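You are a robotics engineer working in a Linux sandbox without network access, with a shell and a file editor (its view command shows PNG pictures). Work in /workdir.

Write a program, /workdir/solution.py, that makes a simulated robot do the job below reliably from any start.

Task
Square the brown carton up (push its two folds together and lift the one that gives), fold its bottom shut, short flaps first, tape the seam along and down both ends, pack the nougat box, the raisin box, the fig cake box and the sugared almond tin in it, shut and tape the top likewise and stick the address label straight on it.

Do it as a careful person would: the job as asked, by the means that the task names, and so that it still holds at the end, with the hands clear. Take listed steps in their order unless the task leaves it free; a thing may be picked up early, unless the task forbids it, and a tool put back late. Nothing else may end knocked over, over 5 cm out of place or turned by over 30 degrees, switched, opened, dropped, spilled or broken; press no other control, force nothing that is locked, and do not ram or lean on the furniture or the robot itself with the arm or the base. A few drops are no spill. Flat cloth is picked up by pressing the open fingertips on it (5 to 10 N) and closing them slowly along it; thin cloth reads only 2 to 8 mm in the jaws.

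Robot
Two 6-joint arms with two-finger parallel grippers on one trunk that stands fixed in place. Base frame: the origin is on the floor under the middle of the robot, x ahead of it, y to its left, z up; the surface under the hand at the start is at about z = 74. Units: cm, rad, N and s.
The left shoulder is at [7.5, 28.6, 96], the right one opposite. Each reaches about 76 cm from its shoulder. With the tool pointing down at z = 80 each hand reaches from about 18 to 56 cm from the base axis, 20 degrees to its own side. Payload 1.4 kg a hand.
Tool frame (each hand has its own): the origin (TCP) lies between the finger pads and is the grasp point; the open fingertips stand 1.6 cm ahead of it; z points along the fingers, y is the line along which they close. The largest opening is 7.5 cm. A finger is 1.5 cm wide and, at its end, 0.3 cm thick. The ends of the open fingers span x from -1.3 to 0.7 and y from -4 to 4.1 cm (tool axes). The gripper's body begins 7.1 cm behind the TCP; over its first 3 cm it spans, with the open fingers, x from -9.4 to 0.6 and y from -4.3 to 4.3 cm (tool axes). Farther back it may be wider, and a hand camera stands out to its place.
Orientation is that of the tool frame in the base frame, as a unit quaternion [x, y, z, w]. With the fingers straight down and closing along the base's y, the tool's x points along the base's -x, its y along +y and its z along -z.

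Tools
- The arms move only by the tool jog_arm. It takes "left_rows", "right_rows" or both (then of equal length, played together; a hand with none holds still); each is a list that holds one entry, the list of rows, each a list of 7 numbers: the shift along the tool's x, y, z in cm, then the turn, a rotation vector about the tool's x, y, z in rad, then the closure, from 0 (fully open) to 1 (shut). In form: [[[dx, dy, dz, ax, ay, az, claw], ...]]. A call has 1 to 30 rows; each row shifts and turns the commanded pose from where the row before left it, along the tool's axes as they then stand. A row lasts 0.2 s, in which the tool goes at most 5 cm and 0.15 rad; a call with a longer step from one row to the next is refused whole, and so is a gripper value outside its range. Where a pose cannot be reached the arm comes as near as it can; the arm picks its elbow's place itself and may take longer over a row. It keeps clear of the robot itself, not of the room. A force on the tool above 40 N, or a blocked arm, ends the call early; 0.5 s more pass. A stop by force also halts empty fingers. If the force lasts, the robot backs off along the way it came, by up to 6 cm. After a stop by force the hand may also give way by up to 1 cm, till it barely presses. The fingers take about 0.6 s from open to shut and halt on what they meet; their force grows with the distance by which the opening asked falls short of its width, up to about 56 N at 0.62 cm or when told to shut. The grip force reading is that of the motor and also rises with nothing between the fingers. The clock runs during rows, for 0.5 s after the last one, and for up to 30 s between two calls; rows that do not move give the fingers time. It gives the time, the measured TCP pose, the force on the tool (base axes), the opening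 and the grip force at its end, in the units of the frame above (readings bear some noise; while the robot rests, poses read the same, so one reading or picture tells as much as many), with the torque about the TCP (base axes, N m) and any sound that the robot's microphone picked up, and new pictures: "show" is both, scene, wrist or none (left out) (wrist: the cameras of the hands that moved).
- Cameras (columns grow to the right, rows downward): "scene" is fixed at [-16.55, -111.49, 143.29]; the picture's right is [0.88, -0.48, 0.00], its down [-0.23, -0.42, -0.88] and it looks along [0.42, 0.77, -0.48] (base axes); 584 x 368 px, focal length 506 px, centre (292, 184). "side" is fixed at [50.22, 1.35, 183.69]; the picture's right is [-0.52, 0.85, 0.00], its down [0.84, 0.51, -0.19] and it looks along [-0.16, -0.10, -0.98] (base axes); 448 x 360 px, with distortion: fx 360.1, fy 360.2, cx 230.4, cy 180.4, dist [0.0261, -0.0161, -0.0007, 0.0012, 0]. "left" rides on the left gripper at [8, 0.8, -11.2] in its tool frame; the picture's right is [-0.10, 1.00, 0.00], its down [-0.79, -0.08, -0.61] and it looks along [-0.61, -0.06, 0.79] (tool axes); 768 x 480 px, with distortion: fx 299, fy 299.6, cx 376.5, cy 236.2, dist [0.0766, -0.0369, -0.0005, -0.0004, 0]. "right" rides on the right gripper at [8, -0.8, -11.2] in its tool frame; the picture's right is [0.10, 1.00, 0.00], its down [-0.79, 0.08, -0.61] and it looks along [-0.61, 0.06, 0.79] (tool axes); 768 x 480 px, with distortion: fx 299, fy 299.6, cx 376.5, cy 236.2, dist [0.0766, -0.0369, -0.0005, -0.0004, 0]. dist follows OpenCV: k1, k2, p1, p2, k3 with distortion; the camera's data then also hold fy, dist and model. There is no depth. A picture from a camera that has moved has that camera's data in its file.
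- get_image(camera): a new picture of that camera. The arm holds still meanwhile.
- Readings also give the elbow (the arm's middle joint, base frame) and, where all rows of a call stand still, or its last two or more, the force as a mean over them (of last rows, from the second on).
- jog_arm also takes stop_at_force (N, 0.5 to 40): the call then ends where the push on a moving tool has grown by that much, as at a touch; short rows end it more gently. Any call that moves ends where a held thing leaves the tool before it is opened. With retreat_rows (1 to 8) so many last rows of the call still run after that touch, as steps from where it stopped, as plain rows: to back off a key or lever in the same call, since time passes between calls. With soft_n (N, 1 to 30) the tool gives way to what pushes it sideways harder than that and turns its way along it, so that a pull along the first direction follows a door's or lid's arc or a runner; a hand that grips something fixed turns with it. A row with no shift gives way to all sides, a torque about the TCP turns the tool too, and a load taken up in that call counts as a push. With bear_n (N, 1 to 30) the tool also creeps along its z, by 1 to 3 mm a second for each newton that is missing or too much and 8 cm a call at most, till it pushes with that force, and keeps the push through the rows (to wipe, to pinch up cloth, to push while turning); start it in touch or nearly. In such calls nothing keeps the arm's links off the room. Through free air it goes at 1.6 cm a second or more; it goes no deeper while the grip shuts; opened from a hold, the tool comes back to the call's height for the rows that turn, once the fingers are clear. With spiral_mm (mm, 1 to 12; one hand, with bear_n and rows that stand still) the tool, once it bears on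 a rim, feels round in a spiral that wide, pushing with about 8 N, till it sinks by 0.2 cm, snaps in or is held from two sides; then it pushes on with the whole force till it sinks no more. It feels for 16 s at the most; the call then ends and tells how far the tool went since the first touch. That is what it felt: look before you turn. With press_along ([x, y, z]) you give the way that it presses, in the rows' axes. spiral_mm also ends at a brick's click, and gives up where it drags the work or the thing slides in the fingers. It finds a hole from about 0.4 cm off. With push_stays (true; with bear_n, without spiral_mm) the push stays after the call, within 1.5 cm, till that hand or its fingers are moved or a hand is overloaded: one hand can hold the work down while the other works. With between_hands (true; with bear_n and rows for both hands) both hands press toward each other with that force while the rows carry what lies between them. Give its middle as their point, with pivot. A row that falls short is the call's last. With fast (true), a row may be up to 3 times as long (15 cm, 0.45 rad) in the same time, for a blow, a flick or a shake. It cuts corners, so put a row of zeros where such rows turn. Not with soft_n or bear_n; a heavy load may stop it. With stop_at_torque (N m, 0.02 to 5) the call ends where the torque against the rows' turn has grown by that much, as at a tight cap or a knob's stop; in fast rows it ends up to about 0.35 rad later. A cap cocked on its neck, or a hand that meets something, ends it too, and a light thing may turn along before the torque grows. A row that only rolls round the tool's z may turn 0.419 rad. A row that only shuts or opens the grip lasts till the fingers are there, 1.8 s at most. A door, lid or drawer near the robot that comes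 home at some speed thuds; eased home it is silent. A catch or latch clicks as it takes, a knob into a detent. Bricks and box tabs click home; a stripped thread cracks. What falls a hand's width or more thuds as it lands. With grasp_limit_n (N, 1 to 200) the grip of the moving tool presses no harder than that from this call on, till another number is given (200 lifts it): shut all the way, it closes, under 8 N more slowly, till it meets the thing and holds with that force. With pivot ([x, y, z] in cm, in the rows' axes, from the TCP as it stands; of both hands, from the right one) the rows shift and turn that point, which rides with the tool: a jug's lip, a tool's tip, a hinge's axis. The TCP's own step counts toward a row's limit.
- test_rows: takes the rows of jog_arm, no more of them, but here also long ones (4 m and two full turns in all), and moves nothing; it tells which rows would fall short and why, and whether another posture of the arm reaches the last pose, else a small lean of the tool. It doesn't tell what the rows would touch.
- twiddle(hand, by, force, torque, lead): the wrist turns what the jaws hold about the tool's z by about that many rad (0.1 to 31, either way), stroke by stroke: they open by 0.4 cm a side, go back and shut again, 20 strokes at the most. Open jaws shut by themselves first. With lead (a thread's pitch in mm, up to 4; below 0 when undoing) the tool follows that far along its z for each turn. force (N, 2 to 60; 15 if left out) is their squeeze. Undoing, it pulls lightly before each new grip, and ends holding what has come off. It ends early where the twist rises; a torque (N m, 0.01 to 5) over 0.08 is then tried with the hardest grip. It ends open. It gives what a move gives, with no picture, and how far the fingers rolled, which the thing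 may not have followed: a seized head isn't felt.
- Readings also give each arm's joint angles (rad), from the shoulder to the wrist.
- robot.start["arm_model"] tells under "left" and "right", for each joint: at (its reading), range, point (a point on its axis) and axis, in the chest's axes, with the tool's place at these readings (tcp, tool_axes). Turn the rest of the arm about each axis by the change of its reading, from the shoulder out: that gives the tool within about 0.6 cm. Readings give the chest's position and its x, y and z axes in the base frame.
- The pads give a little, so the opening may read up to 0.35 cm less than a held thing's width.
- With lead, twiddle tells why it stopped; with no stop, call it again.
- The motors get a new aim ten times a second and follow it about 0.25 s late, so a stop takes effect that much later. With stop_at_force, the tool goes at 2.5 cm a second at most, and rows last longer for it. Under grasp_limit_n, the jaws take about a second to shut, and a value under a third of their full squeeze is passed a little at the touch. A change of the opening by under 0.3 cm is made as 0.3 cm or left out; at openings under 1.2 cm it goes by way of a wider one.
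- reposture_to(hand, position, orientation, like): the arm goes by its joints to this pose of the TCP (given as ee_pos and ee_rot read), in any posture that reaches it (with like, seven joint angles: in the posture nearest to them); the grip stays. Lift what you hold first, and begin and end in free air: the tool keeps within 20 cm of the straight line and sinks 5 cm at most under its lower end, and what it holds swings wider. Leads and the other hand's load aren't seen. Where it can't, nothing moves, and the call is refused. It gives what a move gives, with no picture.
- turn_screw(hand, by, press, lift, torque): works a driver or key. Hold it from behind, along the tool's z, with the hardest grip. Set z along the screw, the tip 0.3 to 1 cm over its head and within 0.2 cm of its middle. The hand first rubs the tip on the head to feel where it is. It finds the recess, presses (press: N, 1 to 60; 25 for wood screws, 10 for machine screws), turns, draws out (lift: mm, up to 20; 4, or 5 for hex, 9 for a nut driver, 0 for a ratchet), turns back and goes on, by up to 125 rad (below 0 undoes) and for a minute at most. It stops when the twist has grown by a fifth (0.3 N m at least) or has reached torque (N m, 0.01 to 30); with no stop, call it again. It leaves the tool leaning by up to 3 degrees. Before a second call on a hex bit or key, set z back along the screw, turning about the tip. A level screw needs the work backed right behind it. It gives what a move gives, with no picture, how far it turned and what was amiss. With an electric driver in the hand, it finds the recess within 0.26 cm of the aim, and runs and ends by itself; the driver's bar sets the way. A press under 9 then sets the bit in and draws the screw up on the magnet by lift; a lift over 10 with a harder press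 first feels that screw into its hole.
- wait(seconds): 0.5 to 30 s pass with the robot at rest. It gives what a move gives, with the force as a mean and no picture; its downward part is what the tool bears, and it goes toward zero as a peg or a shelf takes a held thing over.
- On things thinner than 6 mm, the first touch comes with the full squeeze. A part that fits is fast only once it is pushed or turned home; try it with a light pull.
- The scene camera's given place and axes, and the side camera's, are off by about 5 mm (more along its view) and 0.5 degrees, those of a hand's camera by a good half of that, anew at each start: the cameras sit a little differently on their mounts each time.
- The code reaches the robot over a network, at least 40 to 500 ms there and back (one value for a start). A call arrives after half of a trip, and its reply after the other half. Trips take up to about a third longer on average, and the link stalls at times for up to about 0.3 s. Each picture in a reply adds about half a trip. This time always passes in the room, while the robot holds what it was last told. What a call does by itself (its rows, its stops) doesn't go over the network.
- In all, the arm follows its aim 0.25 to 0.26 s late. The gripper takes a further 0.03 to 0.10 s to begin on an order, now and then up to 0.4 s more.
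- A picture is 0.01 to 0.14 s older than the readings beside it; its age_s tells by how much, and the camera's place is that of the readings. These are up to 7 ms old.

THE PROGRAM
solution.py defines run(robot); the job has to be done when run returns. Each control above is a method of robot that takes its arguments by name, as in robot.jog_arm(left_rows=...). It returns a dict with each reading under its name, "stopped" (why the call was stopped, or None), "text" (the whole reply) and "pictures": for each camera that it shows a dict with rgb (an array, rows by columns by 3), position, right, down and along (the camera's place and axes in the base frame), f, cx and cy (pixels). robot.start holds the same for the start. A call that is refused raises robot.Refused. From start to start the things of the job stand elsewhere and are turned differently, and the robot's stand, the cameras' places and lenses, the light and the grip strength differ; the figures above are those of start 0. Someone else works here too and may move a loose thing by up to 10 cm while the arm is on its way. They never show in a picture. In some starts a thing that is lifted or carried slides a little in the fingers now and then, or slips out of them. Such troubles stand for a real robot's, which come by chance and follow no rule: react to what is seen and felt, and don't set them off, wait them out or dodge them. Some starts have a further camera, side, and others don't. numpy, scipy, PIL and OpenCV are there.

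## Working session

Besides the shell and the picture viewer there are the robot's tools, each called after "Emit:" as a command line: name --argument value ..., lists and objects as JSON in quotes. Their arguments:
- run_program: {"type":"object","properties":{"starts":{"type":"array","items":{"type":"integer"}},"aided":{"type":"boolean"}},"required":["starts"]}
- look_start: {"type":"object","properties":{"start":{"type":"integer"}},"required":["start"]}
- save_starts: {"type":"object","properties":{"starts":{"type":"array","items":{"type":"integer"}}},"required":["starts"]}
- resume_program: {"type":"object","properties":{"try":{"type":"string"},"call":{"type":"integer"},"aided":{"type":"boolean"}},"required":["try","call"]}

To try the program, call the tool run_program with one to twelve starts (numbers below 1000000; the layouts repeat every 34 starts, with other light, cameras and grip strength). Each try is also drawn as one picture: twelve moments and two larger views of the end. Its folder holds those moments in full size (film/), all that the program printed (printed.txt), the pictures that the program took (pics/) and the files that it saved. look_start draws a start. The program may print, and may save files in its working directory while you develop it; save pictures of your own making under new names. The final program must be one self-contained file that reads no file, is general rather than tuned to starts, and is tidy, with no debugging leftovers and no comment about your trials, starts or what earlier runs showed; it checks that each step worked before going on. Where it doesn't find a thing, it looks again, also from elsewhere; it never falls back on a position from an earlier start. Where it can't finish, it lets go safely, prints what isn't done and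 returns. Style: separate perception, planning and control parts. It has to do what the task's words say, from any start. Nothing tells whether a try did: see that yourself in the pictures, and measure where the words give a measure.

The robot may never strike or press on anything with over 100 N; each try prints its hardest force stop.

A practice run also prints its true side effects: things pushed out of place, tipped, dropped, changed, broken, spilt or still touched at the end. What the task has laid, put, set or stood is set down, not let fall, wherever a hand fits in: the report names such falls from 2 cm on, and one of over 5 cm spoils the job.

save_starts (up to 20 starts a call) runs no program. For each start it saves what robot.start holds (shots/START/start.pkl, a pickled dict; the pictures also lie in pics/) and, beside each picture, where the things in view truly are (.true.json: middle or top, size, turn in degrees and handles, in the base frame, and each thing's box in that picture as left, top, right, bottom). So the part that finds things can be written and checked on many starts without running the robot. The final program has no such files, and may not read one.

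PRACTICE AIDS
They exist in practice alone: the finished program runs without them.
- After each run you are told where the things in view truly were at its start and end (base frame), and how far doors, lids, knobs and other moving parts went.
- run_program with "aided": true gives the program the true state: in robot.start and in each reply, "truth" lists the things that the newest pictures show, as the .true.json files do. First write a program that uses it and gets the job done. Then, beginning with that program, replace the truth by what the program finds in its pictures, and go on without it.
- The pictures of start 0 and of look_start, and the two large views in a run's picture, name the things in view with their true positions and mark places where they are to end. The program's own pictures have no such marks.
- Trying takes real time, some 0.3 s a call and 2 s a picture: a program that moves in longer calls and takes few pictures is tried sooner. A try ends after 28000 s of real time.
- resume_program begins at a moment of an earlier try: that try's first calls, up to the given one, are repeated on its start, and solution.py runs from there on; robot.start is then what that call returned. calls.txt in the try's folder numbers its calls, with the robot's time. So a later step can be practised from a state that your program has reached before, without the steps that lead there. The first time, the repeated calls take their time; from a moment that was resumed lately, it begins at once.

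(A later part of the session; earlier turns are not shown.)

```bash
cd /workdir && cat src/g_plans.py | head -420
```

```text
# ======================================================================================================================
# Planning: the stances of each step, and where on the table they have room
# ======================================================================================================================
EDGE, FINGER_ROOM = vec(0.5, 0, 1.6), 3.6


def footprint(place, length=LENGTH + 2 * BOARD, width=WIDTH + 2 * BOARD):
    """The room over a rectangle on the table."""
    return Block(place, (length, width, 200))


def shortfall(have, need, scale):
    return np.maximum(need - np.ravel(have), 0) / scale


class Plan:
    """A step at a place of the carton (x along it). FREE: the numbers that it may choose, with usual value and leeway."""
    FREE = {}
    OPENING, SPARE, APART, OVERHANG, LEFTMOST = 3.0, 2.4, 3.2, 0.0, 19.0
    thing, lack = 'carton', 0.0

    def __init__(self, place=None, **given):
        self.place = place
        vars(self).update({name: usual for name, (usual, _) in self.FREE.items()}, **given)

    def at(self, place):
        moved = copy.copy(self)
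        moved.place = place
        return moved

    def follow(self, world):
        """Takes over where the thing is now believed to be."""
        self.place = world.place(self.thing)

    def stances(self):
        """Key stances, each a pose or push for one hand or both."""
        return []

    def footprints(self):
        """The room that the carton takes up in this step."""
        return [footprint(self.place)]

    def own(self, hand):
        return hand_balls(self.OPENING)

    def obstacles(self, world):
        return world.blocks(self.thing, *GOODS)

    def wants(self, world):
        """What the stances lack in reach and room; 1 is a slight lack, 4 is none left."""
        stances, blocks, wants, led = self.stances(), self.obstacles(world), [], {}
        for hand in HANDS:
            poses = {i: stance[hand] for i, stance in enumerate(stances) if hand in stance}
            if poses:
                room = Room(world, hand, self.own(hand), blocks)
                q, margins = map(np.array, zip(*map(room.posture, poses.values())))
                led[hand] = dict(zip(poses, q + [strain(hand, pose) for pose in poses.values()]))
                centres, radii = room.balls(q)
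                wants += [shortfall(margins, 0.16, 0.04), shortfall(room.trunk_gaps(np.array(list(led[hand].values()))), 1.5, 0.5),
                          shortfall((distances(blocks, centres).min(-1) - radii).min(1), self.SPARE, self.SPARE / 4),
                          shortfall((centres[..., 2] - TABLE - radii)[:, 19:].min(1), 1.2, 0.3)]
        pairs = [i for i, stance in enumerate(stances) if len(stance) == 2]
        if pairs:
            wants.append(shortfall(arms_apart(*(np.array([led[hand][i] for i in pairs]) for hand in HANDS)), self.APART, 0.6))
        return np.concatenate(wants + [self.crowding(world)])

    def crowding(self, world):
        """What the carton lacks in room among the things, within the table's edges and beside the place for the goods."""
        if not self.footprints():
            return np.zeros(0)
        low = rim(world.blocks('carton', *GOODS))
        low = low[low[:, 2] < TABLE + 9]
        return shortfall([(block.distance(low).min() - 2.4, world.spare(rim([block])).min() + self.OVERHANG,
                           (self.LEFTMOST - rim([block])[:, 1].max()) / 4) for block in self.footprints()], 0, 0.6)

    def taken(self, world):
        """Balls (x, y, z, radius) that the arms take up in this step."""
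        balls = []
        for hand, pose in (item for stance in self.stances() for item in stance.items()):
            room = Room(world, hand, self.own(hand))
            centres, radii = room.balls(room.posture(pose)[0])
            balls.append(np.c_[centres[0], radii])
        return np.vstack(balls)


def tune(world, plans, leeway=()):
    """Sets the plans' free numbers and, given a leeway, their common place (x, y, yaw); gives the worst lack left."""
    free = [(plan, name, *values) for plan in plans for name, values in plan.FREE.items()]
    first, moves = plans[0].place, len(leeway)
    place_of = lambda steps: on_table(*(vec(*first.p[:2], first.yaw) + steps * leeway))

    def residuals(steps):
        for (plan, name, usual, spread), step in zip(free, steps[moves:]):
            setattr(plan, name, usual + spread * step)
        for plan in plans if moves else ():
            plan.place = place_of(steps[:3])
        return np.concatenate([steps] + [plan.wants(world) for plan in plans])

    starts = np.zeros((1, moves + len(free)))
    if moves and residuals(starts[0]).max() > 2:
        grid = np.array([(x, y, turn) for x in np.arange(-1.2, 1.3, 0.4) for y in np.arange(-2.8, 2.9, 0.35) for turn in (-2, -1, 0, 1)])
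        crowded = np.array([max(plan.at(place_of(at)).crowding(world).max() for plan in plans) for at in grid])
        grid = grid[crowded < crowded.min() + 3]
        starts = np.pad(grid[np.random.default_rng(0).permutation(len(grid))[:80]], ((0, 0), (0, len(free))))
        starts = starts[np.argsort([norm(residuals(steps)) for steps in starts])]
    found = []
    while len(starts) and len(found) < 5:
        steps = starts[0]
        starts = starts[norm(starts - steps) > 1.1]
        if len(steps):
            steps = optimize.least_squares(residuals, steps, bounds=(-3, 3), ftol=1e-2, xtol=1e-2, max_nfev=25).x
        found.append(steps)
        if residuals(steps)[len(steps):].max() < 0.8:
            break
    steps = min(found, key=lambda steps: norm(residuals(steps)))
    plans[0].lack = residuals(steps)[len(steps):].max()
    return plans[0].lack


def best_of(world, plans, enough=0.3):
    """The first of the plans that lacks next to nothing, else the one that lacks least."""
    tried = []
    for plan in plans:
        plan.lack = plan.wants(world).max()
        if plan.lack < enough:
            return plan
        tried.append(plan)
    return min(tried, key=lambda plan: plan.lack)


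def suits(world, plan, near=(0.8, 0.05)):
    """Whether the carton stands about as well for the plan where it is as at the plan's place."""
    place = world.place('carton')
    return (place.gap(plan.place) < vec(*near)).all() or tune(world, [plan.at(place)]) < max(1.5, plan.lack + 0.6)


class Moving(Plan):
    """A thing goes over the table from start to the place, in a bow where it needs one."""
    FREE = dict(bow_x=(0, 3), bow_y=(0, 3), bow_turn=(0, 0.1))
    SIZE, OVERHANG = (LENGTH + 2 * BOARD, WIDTH + 2 * BOARD), 2.0
    shares, turning = np.linspace(0, 1, 9)[1:-1], True

    def pose(self, share):
        """The thing at that share of its way."""
        bow, turn = 4 * share * (1 - share), wrap(self.place.yaw - self.start.yaw) * self.turning
        x, y, _ = self.start.toward(self.place, share).p + bow * vec(self.bow_x, self.bow_y, 0)
        return on_table(x, y, self.start.yaw + turn * (share + bow * self.bow_turn))

    def follow(self, world):
        self.start = world.place(self.thing)

    def footprints(self):
        return [footprint(self.pose(share), *self.SIZE) for share in self.shares if 0 < share < 1]


class Sliding(Moving):
    """Fingertips press on the flat carton, at the given points of it, and slide it; one hand alone does not turn it."""
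    OPENING, OVERHANG = 0.0, 7.0
    SIZE, PRESS = (24.6, 37.4), 5.0
    points = {}

    def pressing(self, share, z=0.7, force=0.0):
        stance = {}
        for hand, point in self.points.items():
            side, at = (1 if hand == 'left' else -1), self.pose(share) @ vec(*point, z)
            out, way = at - ARM_BASE[hand], self.pose(share + 0.02) @ vec(*point, z) - at
            own = vec(-0.25, 0.3 * side, 1.6)
            R = rot(Z, heading(out)) @ rot(Y, -np.interp(norm(out[:2]), (44, 68), (22, 54))) @ down(-90 * side)
            stance[hand] = Push(tip_at(at, R, own), force * (0.35 * unit(way) - Z), own)
        return stance

    def stances(self):
        return [self.pressing(share, 0.7, self.PRESS) for share in self.shares] if self.points else []

    def stroke(self, world):
        """The plan for the points under which the carton gets farthest, with the shares of the way that it gets."""
        ring = [vec(x, y) for x in (-9, 0, 9) for y in (-15, -7, 7, 15) if x or abs(y) > 7]
        leftward = lambda point: (self.start.R[:2, :2] @ point)[1]
        options = [dict(left=point, right=-point) for point in sorted(ring, key=leftward, reverse=True) if leftward(point) > 0]
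        options += [{hand: vec(0, 0)} for hand in HANDS]
        worst, turn, strokes = max(tune(world, [self]) + 0.5, 3.0), abs(wrap(self.place.yaw - self.start.yaw)), []
        for points in options:
            stroke, gone, lacks = copy.copy(self), [], []
            stroke.points, stroke.turning = points, len(points) == 2
            for share in np.linspace(0, 1, 9):
                stroke.shares = [share]
                tips = np.array([push @ push.own for push in stroke.pressing(share).values()])
                lacks.append(np.r_[stroke.wants(world), shortfall(world.spare(tips), 3, 0.5)].max())
                if lacks[-1] > worst:
                    break
                gone.append(share)
            stroke.shares = gone
            if len(gone) > 1:
                useful = len(points) == 2 or norm(self.place.p - self.start.p) > 2.5
                strokes.append((gone[-1] * (1 if len(points) == 2 else 0.4 if turn > 3 else 1.1) * useful - 0.02 * max(lacks[:len(gone)]), stroke))
        return max(strokes, key=lambda scored: scored[0])[1] if strokes else None


class Squaring(Plan):
    """The left fingers pin a flap of the flat carton's lower side; the right ones push the right fold in and lift it."""
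    FREE = dict(rim_tilt=(55, 3), pin_tilt=(42, 3), lift_tilt=(8, 7), left_tilt=(69, 3), right_tilt=(69, 3))
    OPENING, AJAR = 0.0, 10
    # The wall's angle; then the pushes toward the hinge and across the wall, the radius, the fingers' lean and their x.
    CRACK = np.array([(0, 3.5, 0, 15.2, 28, -4), (5, 3.5, 1, 15.2, 30, -4), (25, 3, 1, 15.2, 36, -4), (44, 2, 1, 15.0, 42, -4),
                      (62, 1.2, 1.3, 14.6, 46, -4)])
    LIFT = np.array([(5, 0, 0, 14.6, 32, -4), (13, 1.5, 1, 14.1, 42, -4), (25, 1, 1, 13.8, 54, -4), (45, 0.5, 1, 13.4, 60, -3),
                     (65, 0, 1, 12.7, 60, 0.5), (87, 0, 1, 11.7, 54, 4), (138, 0, 1, 11.7, 34, 4)])
    LOWER_TIP, LEFT_TIP, RIGHT_TIP = vec(-0.25, -FULL_GAP / 2, 1.6), vec(-0.25, 0.3, 1.6), vec(-0.25, -0.3, 1.6)

    @property
    def fold(self):
        """On the table under the lower side's right fold, at the bottom flaps' hinge."""
        return self.place @ Pose((-HEIGHT / 2, -3.5, 0))

    def follow(self, world):
        super().follow(world)
        self.opened = 90 - next(iter(world.rest('carton')), 88)

    def rim(self, x, z):
        """The open jaws' lower finger, which is thin enough for the rim that the lower flap shows beyond the upper one."""
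        return self.fold @ tip_at((x, 19.3, z), rot(Y, -self.rim_tilt) @ down(-90), self.LOWER_TIP)

    def pin(self, x, z):
        return self.fold @ tip_at((x, 9, z), rot(Y, -self.pin_tilt) @ down(-90), self.LEFT_TIP)

    def raising(self, table, own, angle, force, flat):
        """That point of the right hand with the wall raised so far; flat is the y and z at which it meets the flat fold."""
        inward, across, radius, lean, x = (np.interp(angle, table[:, 0], column) for column in table.T[1:])
        c, s = cos_sin(angle)
        pose = self.fold @ tip_at((x, flat[0] + 15.2 - radius * c, flat[1] + radius * s), rot(X, lean) @ down(0, self.lift_tilt), own)
        return Push(pose, force * self.fold.R @ (vec(0, s, c) * across + vec(0, c, -s) * inward), own)

    def crack(self, angle, force=0.0, flat=(-15.3, 0.3)):
        """The pad of the open jaws' lower finger on the fold."""
        return self.raising(self.CRACK, self.LOWER_TIP, angle, force, flat)

    def lift(self, angle, force=1.0, flat=(-15.3, 0.3)):
        """The shut fingers under the wall."""
        return self.raising(self.LIFT, self.RIGHT_TIP, angle, force, flat)

    def under(self, angle):
        """The shut fingers beside the wall that stands so far up."""
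        return self.lift(max(min(angle, 87) - 9, 5), 0, (-17.2, 0.3))

    def stances(self):
        pinned = Push(self.pin(-6, 0.7), -9 * Z, self.LEFT_TIP)
        sequel = Upending(start=self.fold @ Pose((HEIGHT / 2 + 0.8, LENGTH / 2, 0)), left_tilt=self.left_tilt, right_tilt=self.right_tilt)
        return [dict(left=self.rim(-9, 0.2), right=self.crack(0, 0, (-17.5, 0.3))), dict(left=self.rim(-7, 0.2), right=self.crack(62, 1)),
                dict(left=self.pin(-9, 1.5), right=self.under(22)), *sequel.first_stances(),
                *(dict(left=pinned, right=self.lift(angle)) for angle in (25, 45, 87, 138))]

    def footprints(self):
        return [footprint(self.place @ Pose((0.2, 3.9, 0)), 23, 42.8), footprint(self.fold @ Pose((-9, 12, 0)), 3, 8)]


class Upending(Plan):
    """Both hands pinch the side flaps of the lying carton (at start, x away from its mouth) and roll it onto its far end."""
    FREE = dict(left_tilt=(69, 3), right_tilt=(69, 3), left_retilt=(60, 6), right_retilt=(60, 4), bow_x=(0, 3), bow_y=(0, 3))
    HALF, DEPTH, GRIP, LEAN, TURN = SHORT_WALL, 22.3, 6.2, 0, -90
    OPENING = 3.4

    @property
    def mouth(self):
        return self.start @ Pose(X * -10)

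    @property
    def end(self):
        return self.place.spun(self.TURN) @ Pose(X * (self.GRIP + self.HALF - LONG_WALL - SHORT_WALL + BOARD / 2))

    def under(self, turn):
        """On the table between the hands, with the carton rolled so far."""
        share = np.interp(turn, (0, 50, 90), (0, 0.5, 1))
        return self.mouth.toward(self.end, share).shifted(4 * share * (1 - share) * vec(self.bow_x, self.bow_y, 0)) if turn else self.mouth

    def rolled(self, turn, second, lift=0.0, back=0.0):
        """The hands with the carton rolled so far, in their first grip or in their second, which they take at 50 degrees."""
        (c, s), under = cos_sin(turn), self.under(turn)
        tilts = (self.left_retilt + 50, self.right_retilt + 50) if second else (self.left_tilt, self.right_tilt)
        return {hand: (under @ tip_at((0, side * self.HALF, self.DEPTH * s + self.GRIP * c + lift),
                                      rot(Y, turn - tilt) @ rot(X, -side * self.LEAN) @ down())).ahead(-back)
                for hand, side, tilt in zip(HANDS, (1, -1), tilts)}

    def follow(self, world):
        shear = math.radians(world.rest('carton')[0])
        self.start = world.place('carton') @ Pose((0.8, WIDTH / 2 - (self.GRIP - BOARD) * math.tan(shear), 0))

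    def bringings(self, lying, start):
        """Plans for drawing the carton, by one side flap, from where it is lying to a better start."""
        grips = [lying.inv() @ self.mouth @ tip_at((0, side * self.HALF, self.GRIP), down(0, tilt)) for tilt in (62, 70) for side in (1, -1)]
        return (Bringing(start @ self.start.inv() @ lying, start=lying, hand=hand, grip=grip) for hand in HANDS for grip in grips)

    def first_stances(self):
        return [self.rolled(0, False, 0, 3.6)]

    def stances(self):
        return [*self.first_stances(), self.rolled(50, False), self.rolled(50, True), self.rolled(90, True, 1), self.rolled(90, True, 0, 5)]

    def footprints(self):
        """Also the room of what is low of the carton on its way."""
        swept = []
        for turn in (20, 35, 50, 60, 70, 80):
            c, s = cos_sin(turn)
            edge, before, beyond = self.DEPTH * c - self.GRIP * s, min(7 * c / s, 12), min(7 * s / c, 2 * (LONG_WALL + SHORT_WALL - self.HALF) * s)
            swept.append(footprint(self.under(turn) @ Pose(X * (edge + (beyond - before) / 2)), before + beyond, 2 * self.HALF + BOARD))
        return [footprint(self.place), *swept]


class Righting(Upending):
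    """The same for the carton that lies on a short wall with its bottom shut."""
    FREE = dict(Upending.FREE, left_tilt=(60, 4), right_tilt=(60, 4))
    HALF, DEPTH, GRIP, LEAN, TURN = LONG_WALL, 15.2, 11.0, 9, 0

    def follow(self, world):
        self.start = world.place('carton')


class Bringing(Moving):
    """One hand pinches a flap of the open carton and draws the carton along."""
    OPENING = 5.0

    @classmethod
    def options(cls, world, place, hinge):
        course = Moving(place, start=world.place('carton'))
        tune(world, [course])
        return (cls(**vars(course), hand=hand, grip=Pose(R=rot(Z, 90 * flap - 90)) @ tip_at(
                    (0, (SHORT_WALL, LONG_WALL)[flap % 2], hinge + 4.8), down(roll, tilt)))
                for tilt in (15, 30, 0, 45) for flap in (1, 3, 0, 2) for hand in HANDS[::-1] for roll in (0, 180))

    def way(self):
        return [self.pose(share).shifted(Z * 0.35) @ self.grip for share in np.linspace(0, 1, 8)]

    def stances(self):
        way = self.way()
        return [{self.hand: pose} for pose in (way[0].ahead(-5), *way, way[-1].ahead(-5))]


class Drawing(Bringing):
    """The right hand draws the tape gun (at start) to the place by the end of its handle."""
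    OPENING, SPARE = 6.5, 1.0
    thing, hand = 'gun', 'right'

    @classmethod
    def options(cls, place, start):
        return (cls(place, start=start, grip=GUN_ROLLER @ gun_grip(tilt, -25.5)) for tilt in (45, 38, 52))

    def footprints(self):
        return []


class Folding(Plan):
    """Stances on the upper flaps, whose hinges are at the given height. Flaps 0 to 3 are those at +x, +y, -x and -y."""
    BENT = 24

    @property
    def across(self):
        return self.place.spun(-90)

    def long_pinch(self, flap, angle, lead=0.0, up=0.0):
        """The right hand's pinch on the end of a long flap that is bent in so far."""
        side = flap - 2
        tilt = 75 if flap == 3 and self.hinge == BOTTOM_UP else 68
        hinge = self.across @ Pose((LONG_WALL * side, -8.9 if flap == 3 else -7.8, self.hinge), rot(Y, -angle * side))
        return hinge @ tip_at((0, 0, 4.3 + up), rot(Y, -lead * side) @ down(90, tilt))

    def leaving(self, flap):
        """The way of the opened fingers off a long flap that has sprung back."""
        return [self.long_pinch(flap, 41, 0, 1.5).ahead(-2), self.long_pinch(flap, 40, 0, 4.5).ahead(-3.6)]

    def pair(self, frame, half, hinge, x, orientations, angle, force, out, up):
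        """Both hands' open jaws on the backs of the flaps at the frame's left and right, which are folded so far.
        The fingers' ends roll from one corner to the other, since slipping would drag the carton."""
        (c, s), rolled = cos_sin(angle), 1.5 * ramp(angle, 30, 60)
        own, radius = vec(rolled - 1, 0, 1.6), 6.4 - rolled
        point = lambda side: (x, side * (half + out - radius * s + 0.2 * c), hinge + up + radius * c + 0.2 * s)
        force = force * ramp(angle, 25, 50)
        return {hand: Push(frame @ tip_at(point(side), R, own), frame.R @ vec(0, -side * c, -s) * force, own)
                for hand, side, R in zip(HANDS, (1, -1), orientations)}


class Tucking(Folding):
    """With the carton across: the short flaps are creased and folded, and the near long flap is bent over them."""
    FREE = dict(crease_tilt=(36, 6), left_lean=(22, 7), right_lean=(3, 7), left_tilt=(36, 5), hold_lean=(10, 6))
    creasers = {0: 'left', 2: 'left'}

    def short_pinch(self, flap, angle, back=0.0):
        side = 1 - flap
        hinge = self.across @ Pose((1.8, SHORT_WALL * side, self.hinge - HINGE_DROP), rot(X, angle * side))
        return (hinge @ tip_at((0, 0, 4.8), down(0, self.crease_tilt))).ahead(-back)

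    def shorts(self, angle, force=0.0, out=0.0, up=0.0):
        orientations = rot(Y, -self.left_lean) @ down(-90, self.left_tilt), rot(Y, -self.right_lean) @ down(90, 45)
        return self.pair(self.across, SHORT_WALL, self.hinge - HINGE_DROP, 0, orientations, angle, force, out, up)

    def hold(self, x, y, z, lean=0.0):
        """The left fingers' slanted edge laid over both short flaps."""
        return self.across @ tip_at((x, y, self.hinge + z), rot(Y, -self.hold_lean - lean) @ rot(X, -44) @ down(90), vec(-1, 0, 1.6))

    def stances(self):
        return [*({hand: self.short_pinch(flap, *at)} for flap, hand in self.creasers.items() for at in ((0, 5.8), (0, 0), (52, 0))),
                self.shorts(22, 0, 4.5, 1), self.shorts(55, 3.1), self.shorts(120, 3.1),
                dict(left=self.hold(2.5, 14, 5, 15), right=self.long_pinch(1, 0)), dict(left=self.hold(3, -6, 4.5)),
                dict(left=Push(self.hold(3.2, -6, -1.2), -2.5 * Z), right=self.long_pinch(1, 38, 2)),
                *(dict(right=self.long_pinch(*at).ahead(-back)) for at, back in (((1, 0), 6.5), ((1, 70, 2), 0), ((3, 0, 6), 6.5), ((3, 0), 0)))]


def gun_grip(tilt, along):
    """The right hand's pose on the gun's handle, from the roller."""
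    c, s = cos_sin(tilt)
    return Pose((along, HANDLE_Y, -0.4), aim(vec(s, 0, -c), vec(-1, 0, -1)))


class Sealing(Folding):
    """With the carton lengthwise: the second long flap is bent, both are folded and held, and the tape is rolled on."""
    FREE = dict(lean=(20, 6), weigh_tilt=(48, 3), weigh_x=(-6.5, 0.6), weigh_yaw=(-14, 6), grip_tilt=(30, 6), grip_along=(-18.6, 1.0),
                shift=(7, 3), side_lean=(40, 5))
    ROLLER, HALFWAY, WEIGHT, APART = 1.25, 3.0, 15.0, 4.6
    END = SHORT_WALL + BOARD / 2 + ROLLER
    GUN_BALLS = np.array([(0, 0, 1.5, 1.7), (0, 0, -1.5, 1.7), (-4, 2, 0, 3.5), (-10.1, 5.7, 0, 6.2), (-20, 3, 0, 2), (-26.5, 3, 0, 2.3)])
```

```bash
cd /workdir && cat src/g_plans.py | tail -n +421; cat src/k_job.py
```

```text
    held = None

    @property
    def grip(self):
        return self.held or gun_grip(self.grip_tilt, self.grip_along)

    def follow(self, world):
        super().follow(world)
        self.held = (world.place('gun') @ GUN_ROLLER).inv() if 'gun' in world.held else None

    @property
    def pushed(self):
        return self.at(self.place @ Pose(X * self.shift))

    @property
    def leg(self):
        """How far the roller goes down an end wall; the top's tape keeps to the wall's upper half."""
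        return 4.3 if self.hinge == TOP_UP else 5.3

    @property
    def drag(self):
        """What it takes to slide the carton, which is packed once its top is up."""
        return 2.8 if self.hinge == TOP_UP else 0.6

    def longs(self, angle, force=0.0, out=0.0, up=0.0):
        orientations = [rot(Y, -self.lean) @ down(-90 * side, 47) for side in (1, -1)]
        return self.pair(self.place, LONG_WALL, self.hinge, -2, orientations, angle, force, out, up)

    def weigh(self, z, force=0.0, back=0.0, aside=0.0):
        """The left hand's open jaws astride the seam, near its near end."""
        pose = self.place @ tip_at((self.weigh_x - back, aside, self.hinge + z), down(self.weigh_yaw, self.weigh_tilt), EDGE)
        return Push(pose, -Z * force, EDGE)

    def release(self):
        return [self.weigh(1), self.weigh(2.5, 0, 2.5), self.weigh(4, 0, 3, 13)]

    def side_hold(self, z, force=0.0):
        """The left fingertips' outer side, which grips well, on the lid beside the tape; it also pulls against the roller."""
        R, own = rot(Z, -74) @ rot(Y, -self.side_lean) @ down(90), vec(-0.25, 0.3, 1.6)
        return Push(self.place @ tip_at((-4.5, 4.4, self.hinge + z), R, own), self.place.R @ vec(-0.2, 0, -1) * force, own)

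    def roller(self, x, z, slope, ahead=0.0, press=0.0):
        """The right hand with the gun's roller over the seam, z above the lid, and the handle so far from upright."""
        c, s = cos_sin(slope)
        frame = Pose((x, 0, self.hinge + 0.2 + z), np.column_stack([(s, 0, -c), (c, 0, s), -Y]))
        return Push(self.place @ frame @ self.grip, self.place.R @ vec(ahead, 0, -press), self.grip.inv().p)

    def gun_fetches(self, place):
        """Plans for taking the gun from the place, and from ever nearer ones at which it points more away from the arm."""
        outward = unit((place.p - ARM_BASE['right']) * (1, 1, 0))
        turn = wrap(heading(outward) - place.yaw)
        return (Fetching(place.shifted(-outward * by).spun(np.clip(turn, -4 * by, 4 * by)), thing='gun', hand='right',
                         grip=GUN_ROLLER @ self.grip) for by in (0, 2, 3, 4, 5, 6, 8, 10))

    def gun_load(self):
        return np.c_[self.grip.inv() @ self.GUN_BALLS[:, :3], self.GUN_BALLS[:, 3]]

    def stances(self):
        end, pushed, weigh = self.END, self.pushed, self.weigh(0.2, self.WEIGHT)
        hold, slid, halfway = pushed.side_hold(0.2, self.WEIGHT), self.at(self.place @ Pose(X * -0.4)), self.roller(self.HALFWAY, self.ROLLER, 17, 0, 6)
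        return [dict(right=self.long_pinch(3, 0)), dict(right=self.long_pinch(3, 70, 2)), dict(right=self.leaving(3)[-1]),
                self.longs(22, 0, 4.5, 1), self.longs(60, 6), self.longs(84, 6), dict(left=self.weigh(7)),
                dict(left=weigh, right=self.roller(end + 1.0, -self.leg, 10)),
                dict(left=weigh, right=self.roller(end, -self.leg, 10, -4.5)), dict(left=weigh, right=self.roller(end - 2.7, self.ROLLER, 33, 0, 4)),
                *(dict(left=pose, right=halfway) for pose in (weigh, *self.release()[:2])),
                dict(left=self.release()[2], right=slid.roller(2 - end, self.ROLLER, 42, 0, 5)),
                dict(right=slid.roller(-end - 0.5, -1.6, 43)), dict(left=hold, right=pushed.roller(-end - 1, -2, 55)),
                dict(left=hold, right=pushed.roller(-end, -self.leg, 55, 6)), dict(left=hold, right=pushed.roller(-end - 3.8, -self.leg, 35)),
                *self.sequel(pushed.place @ Pose(X * 1.0)).first_stances()]

    def footprints(self):
        return [footprint(self.place), footprint(self.pushed.place @ Pose(X * 1.5))]

    def obstacles(self, world):
        return world.blocks('carton', 'gun', *GOODS)

    def wants(self, world):
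        balls = hand_balls(FULL_GAP)
        centres = GUN_ROLLER @ self.grip @ balls[:, :3]
        off_reel = (gun_blocks(Pose())[0].distance(centres) - balls[:, 3]).min() if not self.held else 1
        return np.r_[super().wants(world), shortfall(centres[-1, 2], 3.6, 0.3), shortfall(off_reel, 0.3, 0.15)]


class Toppling(Plan):
    """The open jaws' outer pads squeeze the upturned carton (at start) near its near end and lift it; it swings onto its far wall."""
    FREE = dict(first_tilt=(68, 4), last_tilt=(20, 7))
    OPENING = FULL_GAP
    INSET, GRIP = 3.0, 12.5

    @classmethod
    def starting(cls, start):
        return cls(start=start)

    def follow(self, world):
        self.start = world.place('carton')

    def hands(self, frame, share, out=0.0, force=0.0, back=0.0):
        R = rot(Y, -self.first_tilt - (self.last_tilt - self.first_tilt) * share)
        stance = {}
        for hand, side in zip(HANDS, (1, -1)):
            own = vec(-0.25, 3.75 * side, 1.5)
            pose = frame @ tip_at(Y * side * (LONG_WALL + BOARD / 2 + out), R @ rot(X, -42 * side) @ down(), own)
            stance[hand] = Push(pose.ahead(-back), -frame.R[:, 1] * side * force, own)
        return stance

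    def taking(self, *how):
        return self.hands(self.start @ Pose((self.INSET - SHORT_WALL - BOARD / 2, 0, self.GRIP)), 0, *how)

    def hanging(self, share, ahead, z, *how):
        """On the way to, or at, the place where the carton is to lie."""
        under = (self.start @ Pose(X * (self.INSET - SHORT_WALL - BOARD / 2))).toward(self.place @ Pose(X * (ahead - 1.3)), share)
        return self.hands(under.shifted(Z * z), share, *how)

    def lifting(self, share, force):
        top = math.hypot(2 * SHORT_WALL + BOARD - self.INSET, self.GRIP) + 2.0
        return self.hanging(share, 5.5, self.GRIP + (top - self.GRIP) * share, 0, force)

    def lowering(self, ahead, z, *how):
        return self.hanging(1, ahead, 2 * SHORT_WALL + BOARD - self.INSET + z, *how)

    def first_stances(self):
        return [self.taking(0.8, 0, 5), self.taking(0, 6)]

    def stances(self):
        sequel = Righting(start=self.place @ Pose(X * -2.8))
        return [*self.first_stances(), self.lifting(0.5, 6), self.lifting(1, 6), self.lowering(0, 0, 0, 6), self.lowering(0, 0, 1, 0, 6),
                *sequel.first_stances()]

    def footprints(self):
        return [footprint(self.place @ Pose(X * -3.6), 17.4), footprint(self.place @ Pose(X * 4), 20)]


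def label_pinch(x, z, yaw, roll, tilt=68):
    return tip_at((x, 0, z), down(yaw, tilt) @ rot(Z, roll))


class Peeling(Plan):
    """The left hand pinches the end of the label that sticks out of the feeder, and lifts it off."""
    FREE = dict(tilt=(68, 6), yaw=(0, 8), back=(1.0, 0.25))
    thing = 'feeder'

    def pinch(self, back=0.0, up=0.0):
        return self.place @ label_pinch(1.6 - LABEL[0] / 2 - back, FEEDER_HEIGHT + up, self.yaw, self.roll, self.tilt)

    def way(self):
        return [self.pinch(back * self.back, up) for back, up in ((0.6, 1), (2.1, 3.5), (4.1, 7.5), (7.1, 11.5))]

    def stances(self):
        return [dict(left=pose) for pose in (self.pinch(5.5, 1), self.pinch(), *self.way())]

    def obstacles(self, world):
        return world.blocks('feeder')

    def footprints(self):
        return []


class Labelling(Plan):
    """The left hand lays the label on the shut carton's left flap; the right fingers pin it and sweep it flat."""
    FREE = dict(sweep_yaw=(55, 10))
    SPOT = Pose((0, 3.0, TOP_UP + 0.25))
    yaw, roll = 0.0, 90

    def lay(self, x, z):
        return self.place @ self.SPOT @ label_pinch(x, z, self.yaw, self.roll)

    def sweep(self, x, z, force=0.0, aside=0.0):
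        return Push(self.place @ self.SPOT @ tip_at((x, -aside, z), down(self.sweep_yaw, 42), EDGE), -Z * force, EDGE)

    def stances(self):
        return [dict(left=self.lay(-2.6, 8), right=self.sweep(4, 4, 0, 9)), dict(left=self.lay(-4.3, 0.9), right=self.sweep(3.5, 0, 5)),
                dict(left=self.lay(-9.9, 3.5), right=self.sweep(0, 0, 5)), dict(right=self.sweep(-5, 0, 5))]

    first_stances = stances


def goods_grip(name, along, tilt):
    """The left hand's pose on one of the goods, from its foot."""
    return tip_at((along, 0, max(0.9, GOODS[name][0][2] - (2.4 if name == TIN else 2.1))), down(0, tilt))


def goods_load(name, grip):
    length, width, height = GOODS[name][0]
    return np.array([(*(grip.inv() @ vec(x, 0, height / 2)), math.hypot(width, height) / 2 + 0.3)
                     for x in vec(-1, 0, 1) * (length - width) / 2])


def claim(world, name):
    """The room that one of the goods needs for the fingers that take it."""
    length, width, _ = GOODS[name][0]
    size = (width + 6, width + 6, 50) if name == TIN else (length + 3, width + 2 * FINGER_ROOM, 50)
    return Block(world.place(name), size)


class Fetching(Plan):
    """A hand takes a thing from the place, or sets it down there; grip is its pose from the thing."""
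    OPENING, SPARE = FULL_GAP, 1.0
    hand, twist = 'left', Pose()

    @classmethod
    def options(cls, world, thing, grips):
        """For each grip and each turn that leaves the thing alike; last, a little askew, so that the jaws turn the thing."""
        place = world.place(thing)
        facing = heading(place.p - ARM_BASE['left']) - place.yaw
        spins = sorted(range(0, 360, 15 if thing == TIN else 180), key=lambda spin: abs(wrap(spin - facing)))
        for skew, grip, spin in itertools.product((0,) if thing == TIN else (0, 15, -15), grips, spins):
            twist = Pose().spun(spin) @ Pose(X * grip.p[0]).spun(skew) @ Pose(X * -grip.p[0])
            yield cls(place @ twist, thing=thing, grip=grip, twist=twist)

    @property
    def pose(self):
        return self.place @ self.grip

    @property
    def hover(self):
        return self.pose.shifted(Z * 3).ahead(-4)

    def follow(self, world):
        self.place = world.place(self.thing) @ self.twist

    def stances(self):
        return [{self.hand: pose} for pose in (self.pose, self.hover, self.pose.shifted(Z * 7))]

    def obstacles(self, world):
        return world.blocks(self.thing)

    def footprints(self):
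        return []


class Packing(Plan):
    """The left hand sets the goods side by side on the carton's floor."""
    # For each, in packing order: its x, y and lean as it is let go, and the grip's place along it and tilt.
    SLOTS = {'nougat box': (-3.5, -4.0, -15, 0.8, -13), 'fig cake box': (-4.7, 1.7, -4, 0.6, -18),
             'raisin box': (4.7, 1.7, -5, 0.6, -17), TIN: (6.2, -3.9, -14, 0, -24)}
    OPENING, SWING = 6.0, 14
    held = {}

    def follow(self, world):
        super().follow(world)
        self.held = {name: world.place(name).inv() for name in world.held if world.swing(name) <= self.SWING}

    def grip(self, name):
        return self.held.get(name) or goods_grip(name, *self.SLOTS[name][3:])

    def way(self, name):
        """The thing's foot, from above the flaps down to its slot."""
        x, y, lean = self.SLOTS[name][:3]
        side = -1.5 + 0.35 * (y + 1.5) + lean * 0.07
        steps = [(-2.5, 22.3, -22), (-2.5, 19.3, -22), (side - 0.5, 12, min(lean, -10)), (side + 0.3, 8.5, min(lean, -5)),
                 (y, 4.2 if name == TIN else 3.6, lean), (y, 0.5, lean)]
        return [self.place @ Pose((x, y, z + abs(cos_sin(lean)[1]) * 2.6), rot(X, lean) @ rot(Z, 180 * (x > 0))) for y, z, lean in steps]

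    def stances(self):
        return [dict(left=foot @ self.grip(name)) for name in self.SLOTS for foot in self.way(name)[1:]]


class Schedule:
    """The plans of all the steps, each at the place where it has most room, and the part of the table that they need."""

    def __init__(self, world):
        def placed(leeway, *plans):
            tune(world, plans, vec(*leeway))
            return plans[0]

        self.square = placed((8, 10, 12), Squaring(on_table(49.5, -9, 0)))
        self.upend = Upending(start=self.square.fold @ Pose((HEIGHT / 2 + 0.8, LENGTH / 2, 0)))
        self.tuck = {BOTTOM_UP: placed((5, 5, 8), Tucking(on_table(41.5, -3.5, 64), hinge=BOTTOM_UP), self.upend),
                     TOP_UP: placed((5, 5, 8), Tucking(on_table(41.5, -3.5, 64), hinge=TOP_UP))}
        self.seal = {BOTTOM_UP: placed((5, 6, 10), Sealing(on_table(46, -11, 0), hinge=BOTTOM_UP, sequel=Toppling.starting)),
                     TOP_UP: placed((5, 6, 10), Sealing(on_table(47, -12, 0), hinge=TOP_UP, sequel=Labelling))}
        self.topple = placed((5, 6, 10), Toppling(on_table(51, -4, 0), start=self.seal[BOTTOM_UP].pushed.place @ Pose(X)))
        self.right = placed((5, 6, 10), Righting(on_table(44, -4, 10), start=self.topple.place))
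        self.pack = placed((6, 8, 12), Packing(on_table(40, -2.5, 55)))
        self.slide = placed((), Sliding(self.square.place, start=world.place('carton')))
        plans = [self.square, self.upend, *self.tuck.values(), *self.seal.values(), self.topple, self.right, self.pack]
        moves = [(self.right, self.pack), (self.pack, self.tuck[TOP_UP])] + [(self.tuck[hinge], self.seal[hinge]) for hinge in self.tuck]
        moves = [placed((), Moving(b.place, start=a.place, shares=(0.25, 0.5, 0.75))) for a, b in moves]
        self.footprints = [block for plan in plans + moves + [self.slide] for block in plan.footprints()]
        balls = np.vstack([plan.taken(world) for plan in plans])
        self.balls = balls[balls[:, 2] - balls[:, 3] < TABLE + 9]

    def room(self, points):
        """From the points to what the carton and the arms will take up."""
        arms = spatial.distance.cdist(points.reshape(-1, 3), self.balls[:, :3]) - self.balls[:, 3]
        return np.minimum(distances(self.footprints, points).min(-1), arms.min(1).reshape(points.shape[:-1]))

    def packing_grip(self, world, name):
        return best_of(world, Fetching.options(world, name, [self.pack.grip(name)]))

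    def in_the_way(self, world, name):
        return self.room(rim(world.blocks_of(name))).min() < 2.0

    def parking(self, world, name, for_long):
        """The plan for setting the thing in the hand down at a free place, if possible one from which it can be packed."""
        grip, later = world.place(name).inv(), copy.deepcopy(world)
        if for_long:
            later.expect('carton', self.pack.place, shape=partial(standing_carton, TOP_UP), rest=np.zeros(5))
        best = None
        for lack, spot in self.spots(world, name, math.degrees(math.acos(-grip.R[2, 2])), for_long):
            if best and best.lack < lack + 0.3:
                break
            put = Fetching(spot, thing=name, grip=grip)
            later.expect(name, spot, rest=())
            again = min(self.packing_grip(later, name).lack, 4 if for_long else 99)
            put.lack = max(lack, put.wants(world).max(), again * (0.35 if for_long else 1))
            best = put if not best or put.lack < best.lack else best
        return best

    def spots(self, world, name, tilt, for_long):
        """Places for a thing that is held with that tilt, with what they lack: the best, and those toward the corner, first."""
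        length, width, height = GOODS[name][0]
        grid = np.stack(np.meshgrid(np.arange(20, 66.0), np.arange(2, 62.0), np.arange(-90, 91, 30)), -1).reshape(-1, 3)
        out = grid[:, :2] - ARM_BASE['left'][:2]
        reach, askew = norm(out), abs(np.degrees(np.arctan2(out[:, 1], out[:, 0])) - grid[:, 2])
        fits = (reach > 24 + 0.2 * tilt) & (reach < 45 + 0.4 * tilt) & (askew < 95 - 1.2 * tilt)
        places = [on_table(*spot) for spot in grid[fits]]
        outline = np.array([(u * length / 2, v * width / 2, 1) for u in np.linspace(-1, 1, 5) for v in (-1, 0, 1)])
        fingers = np.array([(x, v * (width / 2 + FINGER_ROOM), 1) for x in (-2.5, 0, 2.5) for v in (-1, 1)])
        outline, fingers = (np.array([place @ points for place in places]) for points in (outline, fingers))
        others = world.blocks(name, 'carton') if for_long else world.blocks(name)
        claims = [claim(world, thing) for thing in GOODS if thing in world.shapes and thing != name]
        lacks = [(1.5 - world.spare(outline).min(1)) / 0.5, (2 - distances(others, outline).min((1, 2))) / 0.5,
                 -distances(others, fingers).min((1, 2)) / 0.4, np.clip(reach[fits] - 44, 0, 1.2)]
        lacks += [-block.distance(outline).min(1) / 0.4 for block in claims]
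        if for_long:
            lacks.append((3 - self.room(outline + Z * (height - 1)).min(1)) / 0.7)
        lacks = np.max(lacks, 0)
        order = np.argsort(lacks + (grid[fits] @ vec(1, -1, 0) * for_long + askew[fits] / 10) / 200)
        return [(lacks[i], places[i]) for i in order[:200]]


# ======================================================================================================================
# The job
# ======================================================================================================================
class Job:
    def __init__(self, robot):
        self.world = World()
        self.rig = Rig(robot, self.world)
        self.eyes = Eyes(self.rig, self.world)
        self.erecting, self.closing, self.filling, self.taping, self.sticking = self.skills = [
            skill(self.rig, self.eyes) for skill in (Erecting, Closing, Filling, Taping, Sticking)]

    def prepare(self):
        self.eyes.survey()
        schedule = Schedule(self.world)
        for skill in self.skills:
            skill.schedule = schedule

    def steps(self):
        """What is to be done, in words and as calls."""
        erecting, closing, filling, taping, sticking = self.skills
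        step = lambda words, action, *arguments: (words, partial(action.__self__.insist, action, *arguments))
        shutting = lambda end, hinge: [
            step(f'crease one short {end} flap', closing.crease, hinge, 2),
            step(f'crease the other short {end} flap', closing.crease, hinge, 0),
            step(f'fold the short {end} flaps', closing.fold_shorts, hinge),
            step(f'bend one long {end} flap in', closing.tuck, hinge),
            step(f'bend the other long {end} flap in', closing.turn_and_bend, hinge),
            step(f'fold the long {end} flaps', closing.fold_longs, hinge),
            step(f'tape the {end}', taping.tape, hinge),
            step('put the tape gun back', taping.put_back, hinge)]
        return [('find the things', self.prepare), ('clear the work area', filling.clear),
                step('square the carton up', erecting.square), step('stand it bottom up', erecting.upend),
                *shutting('bottom', BOTTOM_UP),
                step('lay it on its end', erecting.topple), step('stand it top up', erecting.right),
                *(step(f'pack the {name}', filling.pack, name) for name in Packing.SLOTS),
                *shutting('top', TOP_UP),
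                step('take the label', sticking.peel), ('stick the label on', sticking.stick),
                ('clear the hands', partial(self.eyes.rest, *HANDS))]

    def let_go(self):
        """Sets down what the hands carry, and takes them out of the way."""
        self.taping.back_off()
        actions = [partial(self.filling.park, name) if name in GOODS else self.taping.put_back for name in self.world.held]
        for action in actions + [partial(self.eyes.rest, hand) for hand in HANDS]:
            with contextlib.suppress(Trouble):
                action()


def run(robot):
    job = Job(robot)
    steps = job.steps()
    for done, (_, action) in enumerate(steps):
        try:
            action()
        except Trouble as trouble:
            job.let_go()
            print(f'Stopped: {trouble}. Not done: ' + '; '.join(words for words, _ in steps[done:-1]) + '.')
            return
    print('Done.')
```

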